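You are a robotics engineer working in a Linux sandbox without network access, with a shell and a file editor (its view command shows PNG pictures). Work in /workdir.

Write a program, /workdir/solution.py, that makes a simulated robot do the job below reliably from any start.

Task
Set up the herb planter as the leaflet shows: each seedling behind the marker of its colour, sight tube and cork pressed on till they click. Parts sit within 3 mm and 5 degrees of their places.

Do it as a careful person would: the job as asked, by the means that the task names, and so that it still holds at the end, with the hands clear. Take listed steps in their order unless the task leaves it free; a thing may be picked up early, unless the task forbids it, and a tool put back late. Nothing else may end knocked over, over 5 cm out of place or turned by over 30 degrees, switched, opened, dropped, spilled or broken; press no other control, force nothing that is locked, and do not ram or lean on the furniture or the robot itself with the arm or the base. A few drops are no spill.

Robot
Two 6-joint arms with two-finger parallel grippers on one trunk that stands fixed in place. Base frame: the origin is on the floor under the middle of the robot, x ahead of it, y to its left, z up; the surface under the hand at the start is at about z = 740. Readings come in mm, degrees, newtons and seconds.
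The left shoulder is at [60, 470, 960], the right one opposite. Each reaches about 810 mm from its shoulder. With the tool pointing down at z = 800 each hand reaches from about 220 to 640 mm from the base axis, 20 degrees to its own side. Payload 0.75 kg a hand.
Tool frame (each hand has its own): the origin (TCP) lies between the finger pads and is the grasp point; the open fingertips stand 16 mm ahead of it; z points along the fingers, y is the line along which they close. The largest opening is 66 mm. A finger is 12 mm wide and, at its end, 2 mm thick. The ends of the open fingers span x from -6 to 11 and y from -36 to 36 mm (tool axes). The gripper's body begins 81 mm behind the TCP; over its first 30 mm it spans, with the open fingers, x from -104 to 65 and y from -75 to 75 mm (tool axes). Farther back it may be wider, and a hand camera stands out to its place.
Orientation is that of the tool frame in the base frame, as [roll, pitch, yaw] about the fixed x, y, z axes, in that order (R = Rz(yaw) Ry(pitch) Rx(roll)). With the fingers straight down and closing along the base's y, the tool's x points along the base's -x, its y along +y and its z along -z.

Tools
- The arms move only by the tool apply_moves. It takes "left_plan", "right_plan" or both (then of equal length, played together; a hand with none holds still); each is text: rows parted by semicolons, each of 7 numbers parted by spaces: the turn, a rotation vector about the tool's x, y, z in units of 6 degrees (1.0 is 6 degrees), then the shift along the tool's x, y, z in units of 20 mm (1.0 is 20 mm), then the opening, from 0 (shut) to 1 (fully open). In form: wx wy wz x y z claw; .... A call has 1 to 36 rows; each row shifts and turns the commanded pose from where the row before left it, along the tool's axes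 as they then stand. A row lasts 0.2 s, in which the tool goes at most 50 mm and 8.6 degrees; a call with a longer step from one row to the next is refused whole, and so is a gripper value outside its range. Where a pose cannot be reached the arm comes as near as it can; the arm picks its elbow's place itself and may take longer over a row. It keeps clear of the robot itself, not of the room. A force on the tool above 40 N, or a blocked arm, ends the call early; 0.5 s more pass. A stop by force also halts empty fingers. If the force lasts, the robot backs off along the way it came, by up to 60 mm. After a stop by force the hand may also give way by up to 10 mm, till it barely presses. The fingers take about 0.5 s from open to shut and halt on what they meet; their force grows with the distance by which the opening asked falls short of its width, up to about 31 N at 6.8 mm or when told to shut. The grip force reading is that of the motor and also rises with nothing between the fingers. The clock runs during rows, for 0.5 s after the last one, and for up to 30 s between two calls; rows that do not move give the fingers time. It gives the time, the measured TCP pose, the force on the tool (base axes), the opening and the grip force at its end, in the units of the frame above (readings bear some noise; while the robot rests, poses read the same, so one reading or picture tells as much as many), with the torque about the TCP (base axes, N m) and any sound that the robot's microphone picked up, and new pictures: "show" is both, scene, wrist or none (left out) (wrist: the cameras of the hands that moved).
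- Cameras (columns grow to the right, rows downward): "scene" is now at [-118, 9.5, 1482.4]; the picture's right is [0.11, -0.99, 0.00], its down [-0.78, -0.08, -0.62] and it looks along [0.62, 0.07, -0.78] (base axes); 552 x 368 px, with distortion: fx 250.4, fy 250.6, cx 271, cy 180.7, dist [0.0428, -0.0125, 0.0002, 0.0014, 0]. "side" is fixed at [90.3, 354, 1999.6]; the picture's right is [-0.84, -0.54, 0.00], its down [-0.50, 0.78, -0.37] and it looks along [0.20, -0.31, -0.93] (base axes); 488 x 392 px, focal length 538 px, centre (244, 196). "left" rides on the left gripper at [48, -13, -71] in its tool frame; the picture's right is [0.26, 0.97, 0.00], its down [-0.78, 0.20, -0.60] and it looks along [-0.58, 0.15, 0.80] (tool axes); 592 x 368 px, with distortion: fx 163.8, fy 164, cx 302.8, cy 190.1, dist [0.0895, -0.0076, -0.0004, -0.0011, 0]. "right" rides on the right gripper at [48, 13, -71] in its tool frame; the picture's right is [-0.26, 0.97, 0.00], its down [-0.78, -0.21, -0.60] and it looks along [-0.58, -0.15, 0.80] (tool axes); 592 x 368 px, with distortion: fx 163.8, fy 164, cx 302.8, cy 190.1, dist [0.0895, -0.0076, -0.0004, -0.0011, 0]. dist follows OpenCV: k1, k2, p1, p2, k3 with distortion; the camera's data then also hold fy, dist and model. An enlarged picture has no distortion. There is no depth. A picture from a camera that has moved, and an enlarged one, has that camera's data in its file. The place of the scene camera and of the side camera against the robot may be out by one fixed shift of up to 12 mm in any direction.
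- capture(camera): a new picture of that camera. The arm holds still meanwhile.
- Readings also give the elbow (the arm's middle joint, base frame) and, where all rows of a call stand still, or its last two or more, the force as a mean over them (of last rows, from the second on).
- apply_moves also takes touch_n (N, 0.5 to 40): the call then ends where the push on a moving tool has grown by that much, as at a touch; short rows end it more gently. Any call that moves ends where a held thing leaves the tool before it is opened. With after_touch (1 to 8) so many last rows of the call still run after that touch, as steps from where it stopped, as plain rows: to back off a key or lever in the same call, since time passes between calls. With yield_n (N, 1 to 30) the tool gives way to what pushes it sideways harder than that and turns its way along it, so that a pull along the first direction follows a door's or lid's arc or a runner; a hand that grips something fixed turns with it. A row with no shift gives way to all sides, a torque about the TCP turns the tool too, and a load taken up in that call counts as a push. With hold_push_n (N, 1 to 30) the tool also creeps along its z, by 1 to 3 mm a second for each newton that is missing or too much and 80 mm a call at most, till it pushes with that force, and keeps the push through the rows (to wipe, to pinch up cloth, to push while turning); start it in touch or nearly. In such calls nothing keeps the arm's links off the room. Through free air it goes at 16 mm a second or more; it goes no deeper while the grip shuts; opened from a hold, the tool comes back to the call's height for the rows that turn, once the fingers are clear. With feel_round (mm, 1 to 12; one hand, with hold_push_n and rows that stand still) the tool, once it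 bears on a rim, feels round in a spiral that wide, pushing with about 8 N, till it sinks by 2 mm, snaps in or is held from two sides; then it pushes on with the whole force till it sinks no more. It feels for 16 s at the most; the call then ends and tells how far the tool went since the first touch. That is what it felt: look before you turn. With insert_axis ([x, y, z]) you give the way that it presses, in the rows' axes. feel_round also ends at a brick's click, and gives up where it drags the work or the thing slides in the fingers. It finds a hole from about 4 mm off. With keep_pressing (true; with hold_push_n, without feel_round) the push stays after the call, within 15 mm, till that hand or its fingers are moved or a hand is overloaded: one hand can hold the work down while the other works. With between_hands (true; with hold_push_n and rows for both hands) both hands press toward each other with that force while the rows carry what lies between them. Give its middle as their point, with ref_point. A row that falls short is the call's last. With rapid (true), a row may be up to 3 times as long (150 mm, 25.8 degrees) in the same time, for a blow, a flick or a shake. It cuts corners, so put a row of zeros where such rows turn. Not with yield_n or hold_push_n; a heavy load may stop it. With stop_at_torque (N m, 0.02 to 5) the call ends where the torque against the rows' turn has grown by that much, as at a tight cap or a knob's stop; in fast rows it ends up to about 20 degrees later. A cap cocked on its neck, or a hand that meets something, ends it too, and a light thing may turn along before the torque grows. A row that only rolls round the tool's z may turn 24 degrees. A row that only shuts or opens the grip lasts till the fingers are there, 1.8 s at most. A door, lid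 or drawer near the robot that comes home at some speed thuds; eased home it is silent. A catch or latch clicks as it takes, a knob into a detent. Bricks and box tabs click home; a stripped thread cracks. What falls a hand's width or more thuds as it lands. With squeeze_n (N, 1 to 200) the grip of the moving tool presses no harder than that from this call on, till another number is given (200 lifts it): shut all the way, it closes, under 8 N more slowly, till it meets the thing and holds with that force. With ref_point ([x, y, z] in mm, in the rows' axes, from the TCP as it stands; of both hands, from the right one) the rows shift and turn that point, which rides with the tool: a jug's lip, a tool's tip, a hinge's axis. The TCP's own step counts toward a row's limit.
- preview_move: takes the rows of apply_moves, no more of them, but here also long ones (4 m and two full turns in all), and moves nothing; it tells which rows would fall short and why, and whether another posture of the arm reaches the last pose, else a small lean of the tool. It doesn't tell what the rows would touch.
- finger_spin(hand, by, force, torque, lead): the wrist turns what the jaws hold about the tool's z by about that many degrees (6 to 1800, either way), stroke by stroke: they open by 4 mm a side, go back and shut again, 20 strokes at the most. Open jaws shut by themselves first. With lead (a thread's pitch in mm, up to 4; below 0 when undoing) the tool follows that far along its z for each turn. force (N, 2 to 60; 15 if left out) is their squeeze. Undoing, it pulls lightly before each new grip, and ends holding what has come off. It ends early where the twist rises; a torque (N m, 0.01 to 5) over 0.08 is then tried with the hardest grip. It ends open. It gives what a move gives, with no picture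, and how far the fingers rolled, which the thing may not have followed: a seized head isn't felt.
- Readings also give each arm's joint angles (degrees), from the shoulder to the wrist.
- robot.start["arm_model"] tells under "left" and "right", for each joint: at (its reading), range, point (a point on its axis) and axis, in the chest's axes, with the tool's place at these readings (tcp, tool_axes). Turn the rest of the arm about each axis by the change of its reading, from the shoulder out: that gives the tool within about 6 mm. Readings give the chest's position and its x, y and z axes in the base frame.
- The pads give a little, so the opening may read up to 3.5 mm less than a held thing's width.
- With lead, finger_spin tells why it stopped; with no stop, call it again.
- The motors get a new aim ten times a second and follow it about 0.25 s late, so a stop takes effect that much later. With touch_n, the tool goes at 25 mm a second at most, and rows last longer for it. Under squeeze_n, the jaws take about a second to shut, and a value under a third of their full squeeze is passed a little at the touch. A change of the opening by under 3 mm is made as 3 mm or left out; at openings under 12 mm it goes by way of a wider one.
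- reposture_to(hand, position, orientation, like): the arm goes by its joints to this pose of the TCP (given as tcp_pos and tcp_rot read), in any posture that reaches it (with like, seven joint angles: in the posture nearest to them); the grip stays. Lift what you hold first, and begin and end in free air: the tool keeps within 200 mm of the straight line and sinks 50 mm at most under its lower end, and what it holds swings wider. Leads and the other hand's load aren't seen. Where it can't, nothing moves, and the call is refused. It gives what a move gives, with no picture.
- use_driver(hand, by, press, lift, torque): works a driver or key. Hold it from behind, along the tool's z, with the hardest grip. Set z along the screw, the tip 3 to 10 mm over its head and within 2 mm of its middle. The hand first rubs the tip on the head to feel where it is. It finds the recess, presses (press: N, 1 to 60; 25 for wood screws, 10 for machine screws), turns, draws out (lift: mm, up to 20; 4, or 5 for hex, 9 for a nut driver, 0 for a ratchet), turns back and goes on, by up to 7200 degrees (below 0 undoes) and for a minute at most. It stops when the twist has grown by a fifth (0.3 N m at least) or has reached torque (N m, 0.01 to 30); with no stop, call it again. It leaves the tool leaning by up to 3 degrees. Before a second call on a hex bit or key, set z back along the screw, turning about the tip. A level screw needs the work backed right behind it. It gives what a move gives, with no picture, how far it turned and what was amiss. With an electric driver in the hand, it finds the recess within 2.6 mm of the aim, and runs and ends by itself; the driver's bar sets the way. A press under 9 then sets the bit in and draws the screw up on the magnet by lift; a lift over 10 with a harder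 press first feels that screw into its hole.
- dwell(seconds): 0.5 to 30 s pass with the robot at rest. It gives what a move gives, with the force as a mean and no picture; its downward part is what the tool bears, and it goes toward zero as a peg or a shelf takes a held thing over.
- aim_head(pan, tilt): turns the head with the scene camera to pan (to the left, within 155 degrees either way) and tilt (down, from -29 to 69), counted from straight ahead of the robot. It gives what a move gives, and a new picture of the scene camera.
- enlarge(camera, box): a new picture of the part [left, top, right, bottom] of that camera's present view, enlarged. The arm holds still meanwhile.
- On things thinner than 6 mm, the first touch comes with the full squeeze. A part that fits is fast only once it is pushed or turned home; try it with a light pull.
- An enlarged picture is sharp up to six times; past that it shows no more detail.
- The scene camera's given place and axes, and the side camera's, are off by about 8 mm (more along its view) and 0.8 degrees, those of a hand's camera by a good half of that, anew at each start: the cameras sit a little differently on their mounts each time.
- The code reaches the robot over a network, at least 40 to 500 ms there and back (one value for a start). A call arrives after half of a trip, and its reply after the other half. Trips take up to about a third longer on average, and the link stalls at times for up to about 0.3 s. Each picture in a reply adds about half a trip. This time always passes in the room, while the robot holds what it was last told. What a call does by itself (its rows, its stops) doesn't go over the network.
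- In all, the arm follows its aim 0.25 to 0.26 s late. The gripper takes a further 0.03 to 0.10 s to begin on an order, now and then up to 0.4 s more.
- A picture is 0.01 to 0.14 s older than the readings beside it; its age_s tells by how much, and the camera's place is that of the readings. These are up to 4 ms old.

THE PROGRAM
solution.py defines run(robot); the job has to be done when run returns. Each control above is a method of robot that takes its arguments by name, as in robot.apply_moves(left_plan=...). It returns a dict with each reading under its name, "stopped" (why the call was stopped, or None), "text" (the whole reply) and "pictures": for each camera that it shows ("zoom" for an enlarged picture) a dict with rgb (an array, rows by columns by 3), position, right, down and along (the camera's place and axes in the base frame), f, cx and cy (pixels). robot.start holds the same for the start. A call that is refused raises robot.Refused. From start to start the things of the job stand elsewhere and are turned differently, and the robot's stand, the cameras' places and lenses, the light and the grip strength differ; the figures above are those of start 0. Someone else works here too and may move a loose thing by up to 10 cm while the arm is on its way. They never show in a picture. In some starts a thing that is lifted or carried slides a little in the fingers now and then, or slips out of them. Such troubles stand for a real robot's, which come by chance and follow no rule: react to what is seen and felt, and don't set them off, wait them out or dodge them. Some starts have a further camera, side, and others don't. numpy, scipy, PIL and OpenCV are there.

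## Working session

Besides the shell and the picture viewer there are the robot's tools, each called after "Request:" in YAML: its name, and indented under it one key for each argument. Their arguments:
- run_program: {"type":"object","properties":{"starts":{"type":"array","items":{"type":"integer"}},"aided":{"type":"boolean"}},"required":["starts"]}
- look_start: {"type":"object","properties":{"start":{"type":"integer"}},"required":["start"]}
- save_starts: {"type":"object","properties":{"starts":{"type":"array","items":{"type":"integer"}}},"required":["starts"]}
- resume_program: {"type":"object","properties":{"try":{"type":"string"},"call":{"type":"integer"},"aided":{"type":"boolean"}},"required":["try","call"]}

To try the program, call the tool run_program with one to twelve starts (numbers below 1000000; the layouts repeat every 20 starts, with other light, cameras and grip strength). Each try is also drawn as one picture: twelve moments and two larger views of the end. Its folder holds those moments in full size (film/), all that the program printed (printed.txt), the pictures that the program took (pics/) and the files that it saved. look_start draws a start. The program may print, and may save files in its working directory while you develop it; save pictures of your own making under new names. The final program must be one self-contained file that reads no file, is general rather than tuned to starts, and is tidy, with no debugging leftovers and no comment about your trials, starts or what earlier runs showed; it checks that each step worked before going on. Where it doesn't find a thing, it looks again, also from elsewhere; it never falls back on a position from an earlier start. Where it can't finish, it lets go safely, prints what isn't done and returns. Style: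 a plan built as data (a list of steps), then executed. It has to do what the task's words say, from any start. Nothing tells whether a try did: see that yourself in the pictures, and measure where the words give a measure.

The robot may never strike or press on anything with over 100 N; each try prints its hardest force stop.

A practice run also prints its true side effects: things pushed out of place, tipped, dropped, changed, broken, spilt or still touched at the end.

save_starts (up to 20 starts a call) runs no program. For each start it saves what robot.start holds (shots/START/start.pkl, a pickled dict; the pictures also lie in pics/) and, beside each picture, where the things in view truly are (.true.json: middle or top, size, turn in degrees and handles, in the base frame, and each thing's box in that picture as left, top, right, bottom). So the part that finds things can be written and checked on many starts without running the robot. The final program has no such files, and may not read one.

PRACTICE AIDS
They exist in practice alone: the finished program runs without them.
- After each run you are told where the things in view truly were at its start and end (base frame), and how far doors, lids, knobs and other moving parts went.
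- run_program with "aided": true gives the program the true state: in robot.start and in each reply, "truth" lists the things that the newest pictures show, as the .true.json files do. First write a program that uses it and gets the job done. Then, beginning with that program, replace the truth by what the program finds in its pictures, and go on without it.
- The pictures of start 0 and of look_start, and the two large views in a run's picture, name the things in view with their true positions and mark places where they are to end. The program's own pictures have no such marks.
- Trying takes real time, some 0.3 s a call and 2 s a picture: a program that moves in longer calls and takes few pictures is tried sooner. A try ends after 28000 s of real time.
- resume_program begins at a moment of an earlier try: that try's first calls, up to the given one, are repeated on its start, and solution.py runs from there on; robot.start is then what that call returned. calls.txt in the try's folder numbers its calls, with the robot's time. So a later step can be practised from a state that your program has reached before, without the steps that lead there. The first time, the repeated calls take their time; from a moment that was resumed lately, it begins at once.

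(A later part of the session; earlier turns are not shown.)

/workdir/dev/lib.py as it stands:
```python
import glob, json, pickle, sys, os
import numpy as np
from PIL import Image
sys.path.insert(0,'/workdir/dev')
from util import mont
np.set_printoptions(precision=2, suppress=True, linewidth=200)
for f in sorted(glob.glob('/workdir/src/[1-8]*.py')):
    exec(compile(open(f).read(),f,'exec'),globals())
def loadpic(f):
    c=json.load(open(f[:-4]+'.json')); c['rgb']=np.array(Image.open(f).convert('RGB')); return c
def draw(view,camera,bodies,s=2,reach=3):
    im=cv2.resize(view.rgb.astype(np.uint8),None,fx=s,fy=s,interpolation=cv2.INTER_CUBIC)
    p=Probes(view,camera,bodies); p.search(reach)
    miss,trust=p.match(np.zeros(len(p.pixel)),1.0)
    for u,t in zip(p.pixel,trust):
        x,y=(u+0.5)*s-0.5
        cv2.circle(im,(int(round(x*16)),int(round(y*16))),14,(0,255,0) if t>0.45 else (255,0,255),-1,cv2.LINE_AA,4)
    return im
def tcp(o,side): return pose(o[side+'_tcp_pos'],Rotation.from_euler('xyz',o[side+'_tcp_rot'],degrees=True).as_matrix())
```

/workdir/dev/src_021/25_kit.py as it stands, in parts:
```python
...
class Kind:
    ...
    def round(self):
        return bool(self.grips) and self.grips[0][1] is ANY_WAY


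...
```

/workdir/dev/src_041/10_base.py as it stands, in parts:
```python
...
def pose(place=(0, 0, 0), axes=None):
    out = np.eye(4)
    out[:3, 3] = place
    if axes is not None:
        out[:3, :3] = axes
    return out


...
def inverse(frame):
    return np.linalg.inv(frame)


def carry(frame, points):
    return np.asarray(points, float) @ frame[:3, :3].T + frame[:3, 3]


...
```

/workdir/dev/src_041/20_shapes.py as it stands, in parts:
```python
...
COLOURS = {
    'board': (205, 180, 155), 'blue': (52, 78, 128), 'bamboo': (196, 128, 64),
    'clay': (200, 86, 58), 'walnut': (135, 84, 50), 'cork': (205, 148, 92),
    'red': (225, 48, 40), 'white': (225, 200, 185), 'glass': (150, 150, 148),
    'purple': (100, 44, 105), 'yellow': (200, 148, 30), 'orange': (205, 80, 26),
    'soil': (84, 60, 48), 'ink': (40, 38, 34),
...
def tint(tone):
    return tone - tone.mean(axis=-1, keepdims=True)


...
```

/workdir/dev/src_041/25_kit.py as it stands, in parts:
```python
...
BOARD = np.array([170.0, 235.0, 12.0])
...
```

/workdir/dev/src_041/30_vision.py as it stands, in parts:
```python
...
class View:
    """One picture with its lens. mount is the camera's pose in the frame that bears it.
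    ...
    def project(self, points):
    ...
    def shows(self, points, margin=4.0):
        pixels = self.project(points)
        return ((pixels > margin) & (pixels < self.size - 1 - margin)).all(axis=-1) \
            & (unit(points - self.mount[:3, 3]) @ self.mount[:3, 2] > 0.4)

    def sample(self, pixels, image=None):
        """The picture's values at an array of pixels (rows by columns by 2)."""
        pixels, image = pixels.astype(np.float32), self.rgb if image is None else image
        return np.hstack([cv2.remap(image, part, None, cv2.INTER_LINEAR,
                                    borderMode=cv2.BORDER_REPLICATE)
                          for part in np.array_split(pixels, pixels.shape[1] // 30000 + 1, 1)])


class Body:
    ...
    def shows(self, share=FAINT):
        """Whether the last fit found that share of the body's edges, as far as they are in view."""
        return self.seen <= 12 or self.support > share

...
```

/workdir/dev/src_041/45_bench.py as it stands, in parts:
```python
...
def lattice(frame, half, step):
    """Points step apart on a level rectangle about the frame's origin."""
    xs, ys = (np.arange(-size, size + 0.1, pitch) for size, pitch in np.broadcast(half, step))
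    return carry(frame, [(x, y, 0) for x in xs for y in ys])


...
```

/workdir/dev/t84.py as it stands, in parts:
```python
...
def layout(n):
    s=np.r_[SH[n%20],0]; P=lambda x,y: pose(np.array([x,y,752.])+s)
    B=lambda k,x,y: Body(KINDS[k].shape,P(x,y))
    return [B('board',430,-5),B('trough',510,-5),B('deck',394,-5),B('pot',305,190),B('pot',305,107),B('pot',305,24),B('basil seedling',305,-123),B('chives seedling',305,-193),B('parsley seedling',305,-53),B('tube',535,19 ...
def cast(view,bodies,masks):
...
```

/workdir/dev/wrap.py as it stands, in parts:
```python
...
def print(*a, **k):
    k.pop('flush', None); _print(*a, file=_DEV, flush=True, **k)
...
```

View /workdir/dev/o.png

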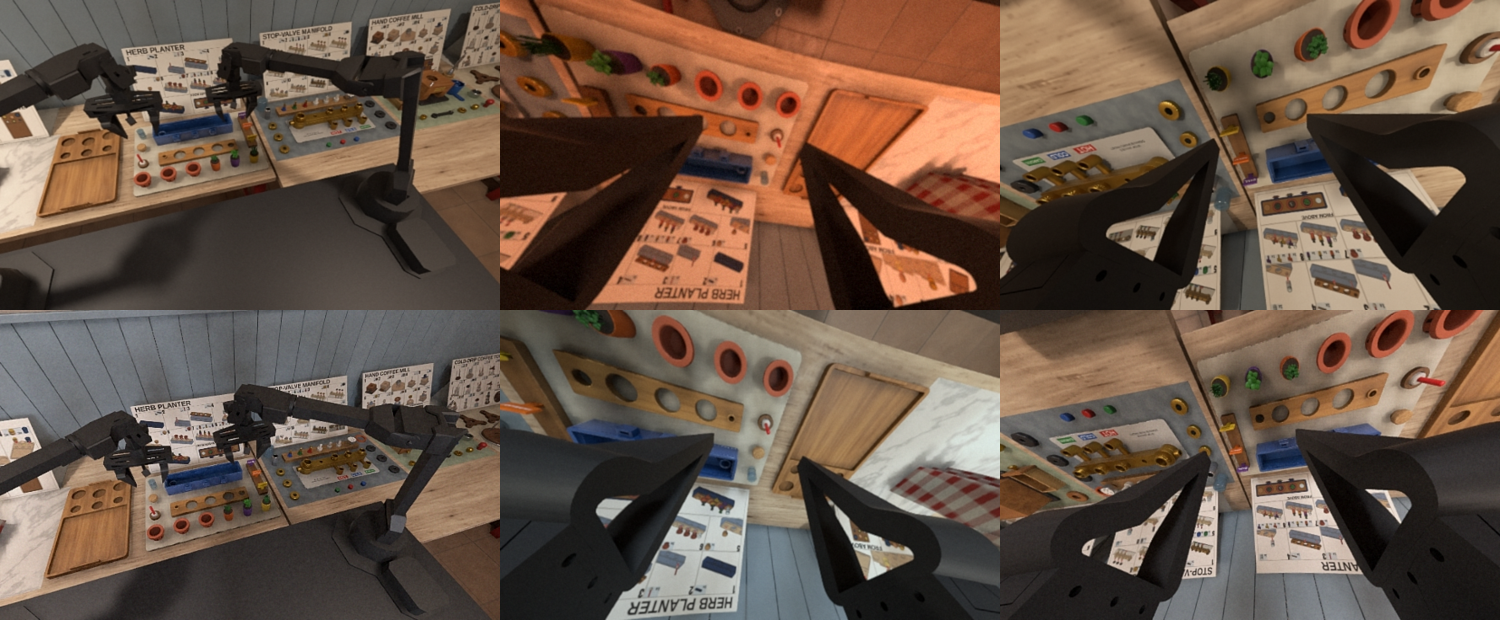

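Request:
save_starts:
  starts: [1020,1021,1022,1023,1024,1025,1026,1027,1028,1029,1030,1031,1032,1033,1034,1035,1036,1037,1038,1039]

```text
shots/1020: start.pkl, pics/000_scene.true.json, pics/000_right.true.json, pics/000_left.true.json, pics/000_side.true.json
shots/1021: start.pkl, pics/000_scene.true.json, pics/000_right.true.json, pics/000_left.true.json, pics/000_side.true.json
shots/1022: start.pkl, pics/000_scene.true.json, pics/000_right.true.json, pics/000_left.true.json, pics/000_side.true.json
shots/1023: start.pkl, pics/000_scene.true.json, pics/000_right.true.json, pics/000_left.true.json, pics/000_side.true.json
shots/1024: start.pkl, pics/000_scene.true.json, pics/000_right.true.json, pics/000_left.true.json, pics/000_side.true.json
shots/1025: start.pkl, pics/000_scene.true.json, pics/000_right.true.json, pics/000_left.true.json, pics/000_side.true.json
shots/1026: start.pkl, pics/000_scene.true.json, pics/000_right.true.json, pics/000_left.true.json, pics/000_side.true.json
shots/1027: start.pkl, pics/000_scene.true.json, pics/000_right.true.json, pics/000_left.true.json, pics/000_side.true.json
shots/1028: start.pkl, pics/000_scene.true.json, pics/000_right.true.json, pics/000_left.true.json, pics/000_side.true.json
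shots/1029: start.pkl, pics/000_scene.true.json, pics/000_right.true.json, pics/000_left.true.json, pics/000_side.true.json
shots/1030: start.pkl, pics/000_scene.true.json, pics/000_right.true.json, pics/000_left.true.json, pics/000_side.true.json
shots/1031: start.pkl, pics/000_scene.true.json, pics/000_right.true.json, pics/000_left.true.json, pics/000_side.true.json
shots/1032: start.pkl, pics/000_scene.true.json, pics/000_right.true.json, pics/000_left.true.json, pics/000_side.true.json
shots/1033: start.pkl, pics/000_scene.true.json, pics/000_right.true.json, pics/000_left.true.json, pics/000_side.true.json
shots/1034: start.pkl, pics/000_scene.true.json, pics/000_right.true.json, pics/000_left.true.json, pics/000_side.true.json
shots/1035: start.pkl, pics/000_scene.true.json, pics/000_right.true.json, pics/000_left.true.json, pics/000_side.true.json
shots/1036: start.pkl, pics/000_scene.true.json, pics/000_right.true.json, pics/000_left.true.json, pics/000_side.true.json
shots/1037: start.pkl, pics/000_scene.true.json, pics/000_right.true.json, pics/000_left.true.json, pics/000_side.true.json
shots/1038: start.pkl, pics/000_scene.true.json, pics/000_right.true.json, pics/000_left.true.json, pics/000_side.true.json
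shots/1039: start.pkl, pics/000_scene.true.json, pics/000_right.true.json, pics/000_left.true.json, pics/000_side.true.json
```

Request:
save_starts:
  starts: [1040,1041,1042,1043,1044,1045,1046,1047,1048,1049,1050,1051,1052,1053,1054,1055,1056,1057,1058,1059]

```text
shots/1040: start.pkl, pics/000_scene.true.json, pics/000_right.true.json, pics/000_left.true.json, pics/000_side.true.json
shots/1041: start.pkl, pics/000_scene.true.json, pics/000_right.true.json, pics/000_left.true.json, pics/000_side.true.json
shots/1042: start.pkl, pics/000_scene.true.json, pics/000_right.true.json, pics/000_left.true.json, pics/000_side.true.json
shots/1043: start.pkl, pics/000_scene.true.json, pics/000_right.true.json, pics/000_left.true.json, pics/000_side.true.json
shots/1044: start.pkl, pics/000_scene.true.json, pics/000_right.true.json, pics/000_left.true.json, pics/000_side.true.json
shots/1045: start.pkl, pics/000_scene.true.json, pics/000_right.true.json, pics/000_left.true.json, pics/000_side.true.json
shots/1046: start.pkl, pics/000_scene.true.json, pics/000_right.true.json, pics/000_left.true.json, pics/000_side.true.json
shots/1047: start.pkl, pics/000_scene.true.json, pics/000_right.true.json, pics/000_left.true.json, pics/000_side.true.json
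shots/1048: start.pkl, pics/000_scene.true.json, pics/000_right.true.json, pics/000_left.true.json, pics/000_side.true.json
shots/1049: start.pkl, pics/000_scene.true.json, pics/000_right.true.json, pics/000_left.true.json, pics/000_side.true.json
shots/1050: start.pkl, pics/000_scene.true.json, pics/000_right.true.json, pics/000_left.true.json, pics/000_side.true.json
shots/1051: start.pkl, pics/000_scene.true.json, pics/000_right.true.json, pics/000_left.true.json, pics/000_side.true.json
shots/1052: start.pkl, pics/000_scene.true.json, pics/000_right.true.json, pics/000_left.true.json, pics/000_side.true.json
shots/1053: start.pkl, pics/000_scene.true.json, pics/000_right.true.json, pics/000_left.true.json, pics/000_side.true.json
shots/1054: start.pkl, pics/000_scene.true.json, pics/000_right.true.json, pics/000_left.true.json, pics/000_side.true.json
shots/1055: start.pkl, pics/000_scene.true.json, pics/000_right.true.json, pics/000_left.true.json, pics/000_side.true.json
shots/1056: start.pkl, pics/000_scene.true.json, pics/000_right.true.json, pics/000_left.true.json, pics/000_side.true.json
shots/1057: start.pkl, pics/000_scene.true.json, pics/000_right.true.json, pics/000_left.true.json, pics/000_side.true.json
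shots/1058: start.pkl, pics/000_scene.true.json, pics/000_right.true.json, pics/000_left.true.json, pics/000_side.true.json
shots/1059: start.pkl, pics/000_scene.true.json, pics/000_right.true.json, pics/000_left.true.json, pics/000_side.true.json
```

Request:
save_starts:
  starts: [1060,1061,1062,1063,1064,1065,1066,1067,1068,1069,1070,1071,1072,1073,1074,1075,1076,1077,1078,1079]

```text
shots/1060: start.pkl, pics/000_scene.true.json, pics/000_right.true.json, pics/000_left.true.json, pics/000_side.true.json
shots/1061: start.pkl, pics/000_scene.true.json, pics/000_right.true.json, pics/000_left.true.json, pics/000_side.true.json
shots/1062: start.pkl, pics/000_scene.true.json, pics/000_right.true.json, pics/000_left.true.json, pics/000_side.true.json
shots/1063: start.pkl, pics/000_scene.true.json, pics/000_right.true.json, pics/000_left.true.json, pics/000_side.true.json
shots/1064: start.pkl, pics/000_scene.true.json, pics/000_right.true.json, pics/000_left.true.json, pics/000_side.true.json
shots/1065: start.pkl, pics/000_scene.true.json, pics/000_right.true.json, pics/000_left.true.json, pics/000_side.true.json
shots/1066: start.pkl, pics/000_scene.true.json, pics/000_right.true.json, pics/000_left.true.json, pics/000_side.true.json
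shots/1067: start.pkl, pics/000_scene.true.json, pics/000_right.true.json, pics/000_left.true.json, pics/000_side.true.json
shots/1068: start.pkl, pics/000_scene.true.json, pics/000_right.true.json, pics/000_left.true.json, pics/000_side.true.json
shots/1069: start.pkl, pics/000_scene.true.json, pics/000_right.true.json, pics/000_left.true.json, pics/000_side.true.json
shots/1070: start.pkl, pics/000_scene.true.json, pics/000_right.true.json, pics/000_left.true.json, pics/000_side.true.json
shots/1071: start.pkl, pics/000_scene.true.json, pics/000_right.true.json, pics/000_left.true.json, pics/000_side.true.json
shots/1072: start.pkl, pics/000_scene.true.json, pics/000_right.true.json, pics/000_left.true.json, pics/000_side.true.json
shots/1073: start.pkl, pics/000_scene.true.json, pics/000_right.true.json, pics/000_left.true.json, pics/000_side.true.json
shots/1074: start.pkl, pics/000_scene.true.json, pics/000_right.true.json, pics/000_left.true.json, pics/000_side.true.json
shots/1075: start.pkl, pics/000_scene.true.json, pics/000_right.true.json, pics/000_left.true.json, pics/000_side.true.json
shots/1076: start.pkl, pics/000_scene.true.json, pics/000_right.true.json, pics/000_left.true.json, pics/000_side.true.json
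shots/1077: start.pkl, pics/000_scene.true.json, pics/000_right.true.json, pics/000_left.true.json, pics/000_side.true.json
shots/1078: start.pkl, pics/000_scene.true.json, pics/000_right.true.json, pics/000_left.true.json, pics/000_side.true.json
shots/1079: start.pkl, pics/000_scene.true.json, pics/000_right.true.json, pics/000_left.true.json, pics/000_side.true.json
```

Request:
save_starts:
  starts: [1080,1081,1082,1083,1084,1085,1086,1087,1088,1089,1090,1091,1092,1093,1094,1095,1096,1097,1098,1099]

```text
shots/1080: start.pkl, pics/000_scene.true.json, pics/000_right.true.json, pics/000_left.true.json, pics/000_side.true.json
shots/1081: start.pkl, pics/000_scene.true.json, pics/000_right.true.json, pics/000_left.true.json, pics/000_side.true.json
shots/1082: start.pkl, pics/000_scene.true.json, pics/000_right.true.json, pics/000_left.true.json, pics/000_side.true.json
shots/1083: start.pkl, pics/000_scene.true.json, pics/000_right.true.json, pics/000_left.true.json, pics/000_side.true.json
shots/1084: start.pkl, pics/000_scene.true.json, pics/000_right.true.json, pics/000_left.true.json, pics/000_side.true.json
shots/1085: start.pkl, pics/000_scene.true.json, pics/000_right.true.json, pics/000_left.true.json, pics/000_side.true.json
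shots/1086: start.pkl, pics/000_scene.true.json, pics/000_right.true.json, pics/000_left.true.json, pics/000_side.true.json
shots/1087: start.pkl, pics/000_scene.true.json, pics/000_right.true.json, pics/000_left.true.json, pics/000_side.true.json
shots/1088: start.pkl, pics/000_scene.true.json, pics/000_right.true.json, pics/000_left.true.json, pics/000_side.true.json
shots/1089: start.pkl, pics/000_scene.true.json, pics/000_right.true.json, pics/000_left.true.json, pics/000_side.true.json
shots/1090: start.pkl, pics/000_scene.true.json, pics/000_right.true.json, pics/000_left.true.json, pics/000_side.true.json
shots/1091: start.pkl, pics/000_scene.true.json, pics/000_right.true.json, pics/000_left.true.json, pics/000_side.true.json
shots/1092: start.pkl, pics/000_scene.true.json, pics/000_right.true.json, pics/000_left.true.json, pics/000_side.true.json
shots/1093: start.pkl, pics/000_scene.true.json, pics/000_right.true.json, pics/000_left.true.json, pics/000_side.true.json
shots/1094: start.pkl, pics/000_scene.true.json, pics/000_right.true.json, pics/000_left.true.json, pics/000_side.true.json
shots/1095: start.pkl, pics/000_scene.true.json, pics/000_right.true.json, pics/000_left.true.json, pics/000_side.true.json
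shots/1096: start.pkl, pics/000_scene.true.json, pics/000_right.true.json, pics/000_left.true.json, pics/000_side.true.json
shots/1097: start.pkl, pics/000_scene.true.json, pics/000_right.true.json, pics/000_left.true.json, pics/000_side.true.json
shots/1098: start.pkl, pics/000_scene.true.json, pics/000_right.true.json, pics/000_left.true.json, pics/000_side.true.json
shots/1099: start.pkl, pics/000_scene.true.json, pics/000_right.true.json, pics/000_left.true.json, pics/000_side.true.json
```

Request:
save_starts:
  starts: [1100,1101,1102,1103,1104,1105,1106,1107,1108,1109,1110,1111,1112,1113,1114,1115,1116,1117,1118,1119]

```text
shots/1100: start.pkl, pics/000_scene.true.json, pics/000_right.true.json, pics/000_left.true.json, pics/000_side.true.json
shots/1101: start.pkl, pics/000_scene.true.json, pics/000_right.true.json, pics/000_left.true.json, pics/000_side.true.json
shots/1102: start.pkl, pics/000_scene.true.json, pics/000_right.true.json, pics/000_left.true.json, pics/000_side.true.json
shots/1103: start.pkl, pics/000_scene.true.json, pics/000_right.true.json, pics/000_left.true.json, pics/000_side.true.json
shots/1104: start.pkl, pics/000_scene.true.json, pics/000_right.true.json, pics/000_left.true.json, pics/000_side.true.json
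shots/1105: start.pkl, pics/000_scene.true.json, pics/000_right.true.json, pics/000_left.true.json, pics/000_side.true.json
shots/1106: start.pkl, pics/000_scene.true.json, pics/000_right.true.json, pics/000_left.true.json, pics/000_side.true.json
shots/1107: start.pkl, pics/000_scene.true.json, pics/000_right.true.json, pics/000_left.true.json, pics/000_side.true.json
shots/1108: start.pkl, pics/000_scene.true.json, pics/000_right.true.json, pics/000_left.true.json, pics/000_side.true.json
shots/1109: start.pkl, pics/000_scene.true.json, pics/000_right.true.json, pics/000_left.true.json, pics/000_side.true.json
shots/1110: start.pkl, pics/000_scene.true.json, pics/000_right.true.json, pics/000_left.true.json, pics/000_side.true.json
shots/1111: start.pkl, pics/000_scene.true.json, pics/000_right.true.json, pics/000_left.true.json, pics/000_side.true.json
shots/1112: start.pkl, pics/000_scene.true.json, pics/000_right.true.json, pics/000_left.true.json, pics/000_side.true.json
shots/1113: start.pkl, pics/000_scene.true.json, pics/000_right.true.json, pics/000_left.true.json, pics/000_side.true.json
shots/1114: start.pkl, pics/000_scene.true.json, pics/000_right.true.json, pics/000_left.true.json, pics/000_side.true.json
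shots/1115: start.pkl, pics/000_scene.true.json, pics/000_right.true.json, pics/000_left.true.json, pics/000_side.true.json
shots/1116: start.pkl, pics/000_scene.true.json, pics/000_right.true.json, pics/000_left.true.json, pics/000_side.true.json
shots/1117: start.pkl, pics/000_scene.true.json, pics/000_right.true.json, pics/000_left.true.json, pics/000_side.true.json
shots/1118: start.pkl, pics/000_scene.true.json, pics/000_right.true.json, pics/000_left.true.json, pics/000_side.true.json
shots/1119: start.pkl, pics/000_scene.true.json, pics/000_right.true.json, pics/000_left.true.json, pics/000_side.true.json
```

Request:
save_starts:
  starts: [1120,1121,1122,1123,1124,1125,1126,1127,1128,1129,1130,1131,1132,1133,1134,1135,1136,1137,1138,1139]

```text
shots/1120: start.pkl, pics/000_scene.true.json, pics/000_right.true.json, pics/000_left.true.json, pics/000_side.true.json
shots/1121: start.pkl, pics/000_scene.true.json, pics/000_right.true.json, pics/000_left.true.json, pics/000_side.true.json
shots/1122: start.pkl, pics/000_scene.true.json, pics/000_right.true.json, pics/000_left.true.json, pics/000_side.true.json
shots/1123: start.pkl, pics/000_scene.true.json, pics/000_right.true.json, pics/000_left.true.json, pics/000_side.true.json
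shots/1124: start.pkl, pics/000_scene.true.json, pics/000_right.true.json, pics/000_left.true.json, pics/000_side.true.json
shots/1125: start.pkl, pics/000_scene.true.json, pics/000_right.true.json, pics/000_left.true.json, pics/000_side.true.json
shots/1126: start.pkl, pics/000_scene.true.json, pics/000_right.true.json, pics/000_left.true.json, pics/000_side.true.json
shots/1127: start.pkl, pics/000_scene.true.json, pics/000_right.true.json, pics/000_left.true.json, pics/000_side.true.json
shots/1128: start.pkl, pics/000_scene.true.json, pics/000_right.true.json, pics/000_left.true.json, pics/000_side.true.json
shots/1129: start.pkl, pics/000_scene.true.json, pics/000_right.true.json, pics/000_left.true.json, pics/000_side.true.json
shots/1130: start.pkl, pics/000_scene.true.json, pics/000_right.true.json, pics/000_left.true.json, pics/000_side.true.json
shots/1131: start.pkl, pics/000_scene.true.json, pics/000_right.true.json, pics/000_left.true.json, pics/000_side.true.json
shots/1132: start.pkl, pics/000_scene.true.json, pics/000_right.true.json, pics/000_left.true.json, pics/000_side.true.json
shots/1133: start.pkl, pics/000_scene.true.json, pics/000_right.true.json, pics/000_left.true.json, pics/000_side.true.json
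shots/1134: start.pkl, pics/000_scene.true.json, pics/000_right.true.json, pics/000_left.true.json, pics/000_side.true.json
shots/1135: start.pkl, pics/000_scene.true.json, pics/000_right.true.json, pics/000_left.true.json, pics/000_side.true.json
shots/1136: start.pkl, pics/000_scene.true.json, pics/000_right.true.json, pics/000_left.true.json, pics/000_side.true.json
shots/1137: start.pkl, pics/000_scene.true.json, pics/000_right.true.json, pics/000_left.true.json, pics/000_side.true.json
shots/1138: start.pkl, pics/000_scene.true.json, pics/000_right.true.json, pics/000_left.true.json, pics/000_side.true.json
shots/1139: start.pkl, pics/000_scene.true.json, pics/000_right.true.json, pics/000_left.true.json, pics/000_side.true.json
```

Request:
save_starts:
  starts: [1140,1141,1142,1143,1144,1145,1146,1147,1148,1149,1150,1151,1152,1153,1154,1155,1156,1157,1158,1159]

```text
shots/1140: start.pkl, pics/000_scene.true.json, pics/000_right.true.json, pics/000_left.true.json, pics/000_side.true.json
shots/1141: start.pkl, pics/000_scene.true.json, pics/000_right.true.json, pics/000_left.true.json, pics/000_side.true.json
shots/1142: start.pkl, pics/000_scene.true.json, pics/000_right.true.json, pics/000_left.true.json, pics/000_side.true.json
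shots/1143: start.pkl, pics/000_scene.true.json, pics/000_right.true.json, pics/000_left.true.json, pics/000_side.true.json
shots/1144: start.pkl, pics/000_scene.true.json, pics/000_right.true.json, pics/000_left.true.json, pics/000_side.true.json
shots/1145: start.pkl, pics/000_scene.true.json, pics/000_right.true.json, pics/000_left.true.json, pics/000_side.true.json
shots/1146: start.pkl, pics/000_scene.true.json, pics/000_right.true.json, pics/000_left.true.json, pics/000_side.true.json
shots/1147: start.pkl, pics/000_scene.true.json, pics/000_right.true.json, pics/000_left.true.json, pics/000_side.true.json
shots/1148: start.pkl, pics/000_scene.true.json, pics/000_right.true.json, pics/000_left.true.json, pics/000_side.true.json
shots/1149: start.pkl, pics/000_scene.true.json, pics/000_right.true.json, pics/000_left.true.json, pics/000_side.true.json
shots/1150: start.pkl, pics/000_scene.true.json, pics/000_right.true.json, pics/000_left.true.json, pics/000_side.true.json
shots/1151: start.pkl, pics/000_scene.true.json, pics/000_right.true.json, pics/000_left.true.json, pics/000_side.true.json
shots/1152: start.pkl, pics/000_scene.true.json, pics/000_right.true.json, pics/000_left.true.json, pics/000_side.true.json
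shots/1153: start.pkl, pics/000_scene.true.json, pics/000_right.true.json, pics/000_left.true.json, pics/000_side.true.json
shots/1154: start.pkl, pics/000_scene.true.json, pics/000_right.true.json, pics/000_left.true.json, pics/000_side.true.json
shots/1155: start.pkl, pics/000_scene.true.json, pics/000_right.true.json, pics/000_left.true.json, pics/000_side.true.json
shots/1156: start.pkl, pics/000_scene.true.json, pics/000_right.true.json, pics/000_left.true.json, pics/000_side.true.json
shots/1157: start.pkl, pics/000_scene.true.json, pics/000_right.true.json, pics/000_left.true.json, pics/000_side.true.json
shots/1158: start.pkl, pics/000_scene.true.json, pics/000_right.true.json, pics/000_left.true.json, pics/000_side.true.json
shots/1159: start.pkl, pics/000_scene.true.json, pics/000_right.true.json, pics/000_left.true.json, pics/000_side.true.json
```

```bash
cd /workdir/dev; cat > t85.py <<'E'
from t84 import *
D={}
for d in sorted(glob.glob('/workdir/runs/*_start*'))+glob.glob('/workdir/shots/*'):
    s=d.split('start')[-1].split('/')[-1].split('_')[0]
    if not s.isdigit() or int(s) in D or not os.path.exists(d+'/pics/000_left.png'): continue
    D[int(s)]=d
R=[]
for n,d in D.items():
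    for c in ('scene','left','right'):
        v=View(loadpic(d+'/pics/000_%s.png'%c)); r=cast(v,layout(n),())
        g=v.rgb.mean(2); hp=np.abs(cv2.Laplacian(g,cv2.CV_32F)); 
        s1=np.percentile(np.hypot(*np.gradient(cv2.GaussianBlur(g,(0,0),0.6))),99)/np.percentile(np.hypot(*np.gradient(cv2.GaussianBlur(g,(0,0),2.0))),99)
        R.append((n,c,r[0] if r else np.zeros(3),r[1].mean() if r else 128,np.median(hp),s1,(v.rgb.max(2)>250).mean(),np.percentile(g,5),d))
pickle.dump(R,open('cams.pkl','wb'))
print(len(R))
def top(name,key,k=7):
    X=sorted(R,key=key); print(name,'median %.2f'%key(X[len(X)//2]),'| low',[(r[0],r[1][0],round(float(key(r)),2)) for r in X[:k]],'\n     high',[(r[0],r[1][0],round(float(key(r)),2)) for r in X[::-1][:k]])
top('warm',lambda r:(r[2][0]-r[2][2])/2); top('green',lambda r:r[2][1]); top('bright',lambda r:r[3]); top('grain',lambda r:r[4]); top('sharp',lambda r:r[5]); top('clip',lambda r:r[6]); top('black',lambda r:r[7])
E
python3 t85.py
```

```text
885
warm median 0.03 | low [(23, 'l', -0.08), (1103, 'l', -0.06), (1074, 'r', -0.04), (1046, 's', -0.04), (114, 's', -0.04), (243, 'l', -0.03), (5, 'l', -0.03)] 
     high [(351, 'l', 0.26), (1109, 's', 0.12), (1115, 's', 0.11), (1113, 'r', 0.11), (1045, 's', 0.11), (1008, 'r', 0.11), (1131, 'l', 0.1)]
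green median 0.01 | low [(351, 'l', -0.03), (1008, 'r', -0.02), (1059, 's', -0.01), (2, 'r', -0.01), (1115, 's', -0.01), (1001, 'l', -0.01), (1089, 's', -0.01)] 
     high [(1149, 'l', 0.03), (243, 'l', 0.03), (1029, 's', 0.03), (1019, 'l', 0.03), (246, 'l', 0.02), (1070, 'l', 0.02), (1029, 'l', 0.02)]
bright median 126.38 | low [(158, 'r', 87.96), (1156, 'l', 89.87), (1114, 's', 91.76), (1152, 's', 92.49), (1013, 'r', 92.86), (1113, 's', 93.02), (158, 's', 93.23)] 
     high [(1092, 'r', 212.34), (149, 's', 193.29), (1074, 'r', 188.5), (1031, 'l', 185.9), (15, 'r', 179.91), (166, 'l', 178.9), (1092, 'l', 177.73)]
grain median 3.67 | low [(418, 'l', 2.0), (1114, 'l', 2.0), (268, 'l', 2.0), (190, 'r', 2.0), (331, 'r', 2.0), (1142, 'l', 2.0), (1087, 'r', 2.0)] 
     high [(166, 's', 7.0), (12, 's', 7.0), (1149, 's', 7.0), (1062, 's', 7.0), (226, 's', 7.0), (1071, 's', 6.67), (421, 's', 6.67)]
sharp median 2.04 | low [(243, 'l', 1.54), (1057, 'l', 1.54), (1096, 'r', 1.55), (326, 'r', 1.55), (1101, 'l', 1.56), (351, 'l', 1.57), (70, 'r', 1.57)] 
     high [(3, 's', 2.48), (1133, 's', 2.46), (1113, 's', 2.45), (1059, 'l', 2.44), (1059, 's', 2.44), (346, 's', 2.43), (1148, 's', 2.43)]
clip median 0.00 | low [(0, 'l', 0.0), (0, 'r', 0.0), (14, 's', 0.0), (14, 'l', 0.0), (23, 's', 0.0), (23, 'l', 0.0), (23, 'r', 0.0)] 
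     high [(1092, 'r', 0.2), (15, 'r', 0.18), (426, 's', 0.14), (149, 's', 0.13), (1092, 'l', 0.12), (331, 'l', 0.1), (1112, 'l', 0.09)]
black median 20.67 | low [(51, 'r', 7.0), (130, 'r', 8.67), (1137, 'r', 8.67), (7, 'r', 9.0), (1053, 'r', 9.33), (1126, 'r', 9.67), (1018, 'r', 10.0)] 
     high [(426, 's', 43.33), (149, 's', 42.67), (331, 's', 40.67), (374, 's', 40.33), (334, 's', 40.33), (3, 's', 40.33), (323, 's', 38.67)]
```

```bash
cd /workdir/dev; cat > t86.py <<'E'
from t84 import *
def est(views_pts):
    rgb=np.vstack([v.sample(v.project(p[None,v.shows(p)]))[0] for v,p in views_pts if v.shows(p).any()])
    light=rgb[rgb[:,1]>0.75*np.percentile(rgb[:,1],70)]
    return tint(np.log(np.median(light,0)/COLOURS['board']))
area=lattice(pose((520,0,752)),(260,400),8)
rows=[];seen=set()
for d in sorted(glob.glob('/workdir/runs/03[2-9]_start*')+glob.glob('/workdir/runs/04*_start*')):
    n=int(d.split('start')[-1]); P=sorted(glob.glob(d+'/pics/*.png'))
    if n in seen or not os.path.exists(d+'/pics/004_scene.png'): continue
    seen.add(n)
    B=layout(n); pts=lattice(B[0].pose,BOARD[:2]-15,8)
    def vp(f,p=pts): v=View(loadpic(f)); return v,carry(inverse(v.given),p)
    w=lambda c:(c[0]-c[2])/2
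    r=[w(est([vp(d+'/pics/004_scene.png',area)])),w(est([vp(d+'/pics/004_scene.png')])),w(cast(View(loadpic(d+'/pics/004_scene.png')),B,())[0])]
    for s in ('left','right'):
        F=[f for f in P if f.endswith(s+'.png')][:4]
        if len(F)<4: r+=[np.nan]*5; continue
        r+=[w(est([vp(f)])) for f in F[1:]]+[w(est([vp(f) for f in F])),w(cast(View(loadpic(F[0])),B,())[0])]
    rows.append(r)
    if n in (351,343,366,420): print(n,np.array(r))
A=np.array(rows); print(len(A))
for a,b in ((0,2),(1,2),(3,7),(4,7),(5,7),(6,7),(8,12),(9,12),(10,12),(11,12)):
    e=A[:,a]-A[:,b]; print(a,b,'mean %.3f sd %.3f max %.3f'%(np.nanmean(e),np.nanstd(e),np.nanmax(np.abs(e))))
E
python3 t86.py; grep -n "View(" ../src/*.py wrap.py
```

```text
366 [ 0.08  0.04 -0.01  0.1   0.12 -0.    0.09  0.08 -0.05  0.08 -0.03  0.02  0.02]
420 [ 0.09  0.07  0.04  0.1   0.13  0.01  0.11  0.09  0.03  0.07 -0.05  0.08  0.04]
343 [0.12 0.1  0.05 0.03 0.09 0.04 0.06 0.02 0.09 0.15 0.08 0.12 0.08]
351 [0.1  0.06 0.02 0.3  0.35 0.26 0.34 0.26  nan  nan  nan  nan  nan]
73
0 2 mean 0.073 sd 0.016 max 0.120
1 2 mean 0.046 sd 0.010 max 0.072
3 7 mean 0.014 sd 0.016 max 0.045
4 7 mean 0.055 sd 0.022 max 0.092
5 7 mean -0.013 sd 0.051 max 0.156
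6 7 mean 0.036 sd 0.023 max 0.080
8 12 mean -0.003 sd 0.045 max 0.153
9 12 mean 0.047 sd 0.028 max 0.105
10 12 mean -0.016 sd 0.055 max 0.164
11 12 mean 0.032 sd 0.025 max 0.078
../src/45_bench.py:58:    zoom = View(robot.enlarge(camera=camera, box=box)['pictures']['zoom'], view.mount)
../src/45_bench.py:155:            view = View(self.robot.aim_head(pan=pan, tilt=tilt)['pictures']['scene'])
../src/45_bench.py:299:        view = View(self.robot.capture(camera='scene')['pictures']['scene'])
../src/50_hand.py:76:        self.given_mount = inverse(self.read_pose) @ View(robot.start['pictures'][side]).given
../src/50_hand.py:93:        view = View(self.robot.capture(camera=self.side)['pictures'][self.side], self.mount)
../src/60_job.py:45:        shots = [(View(self.robot.start['pictures'][hand.side]),
```

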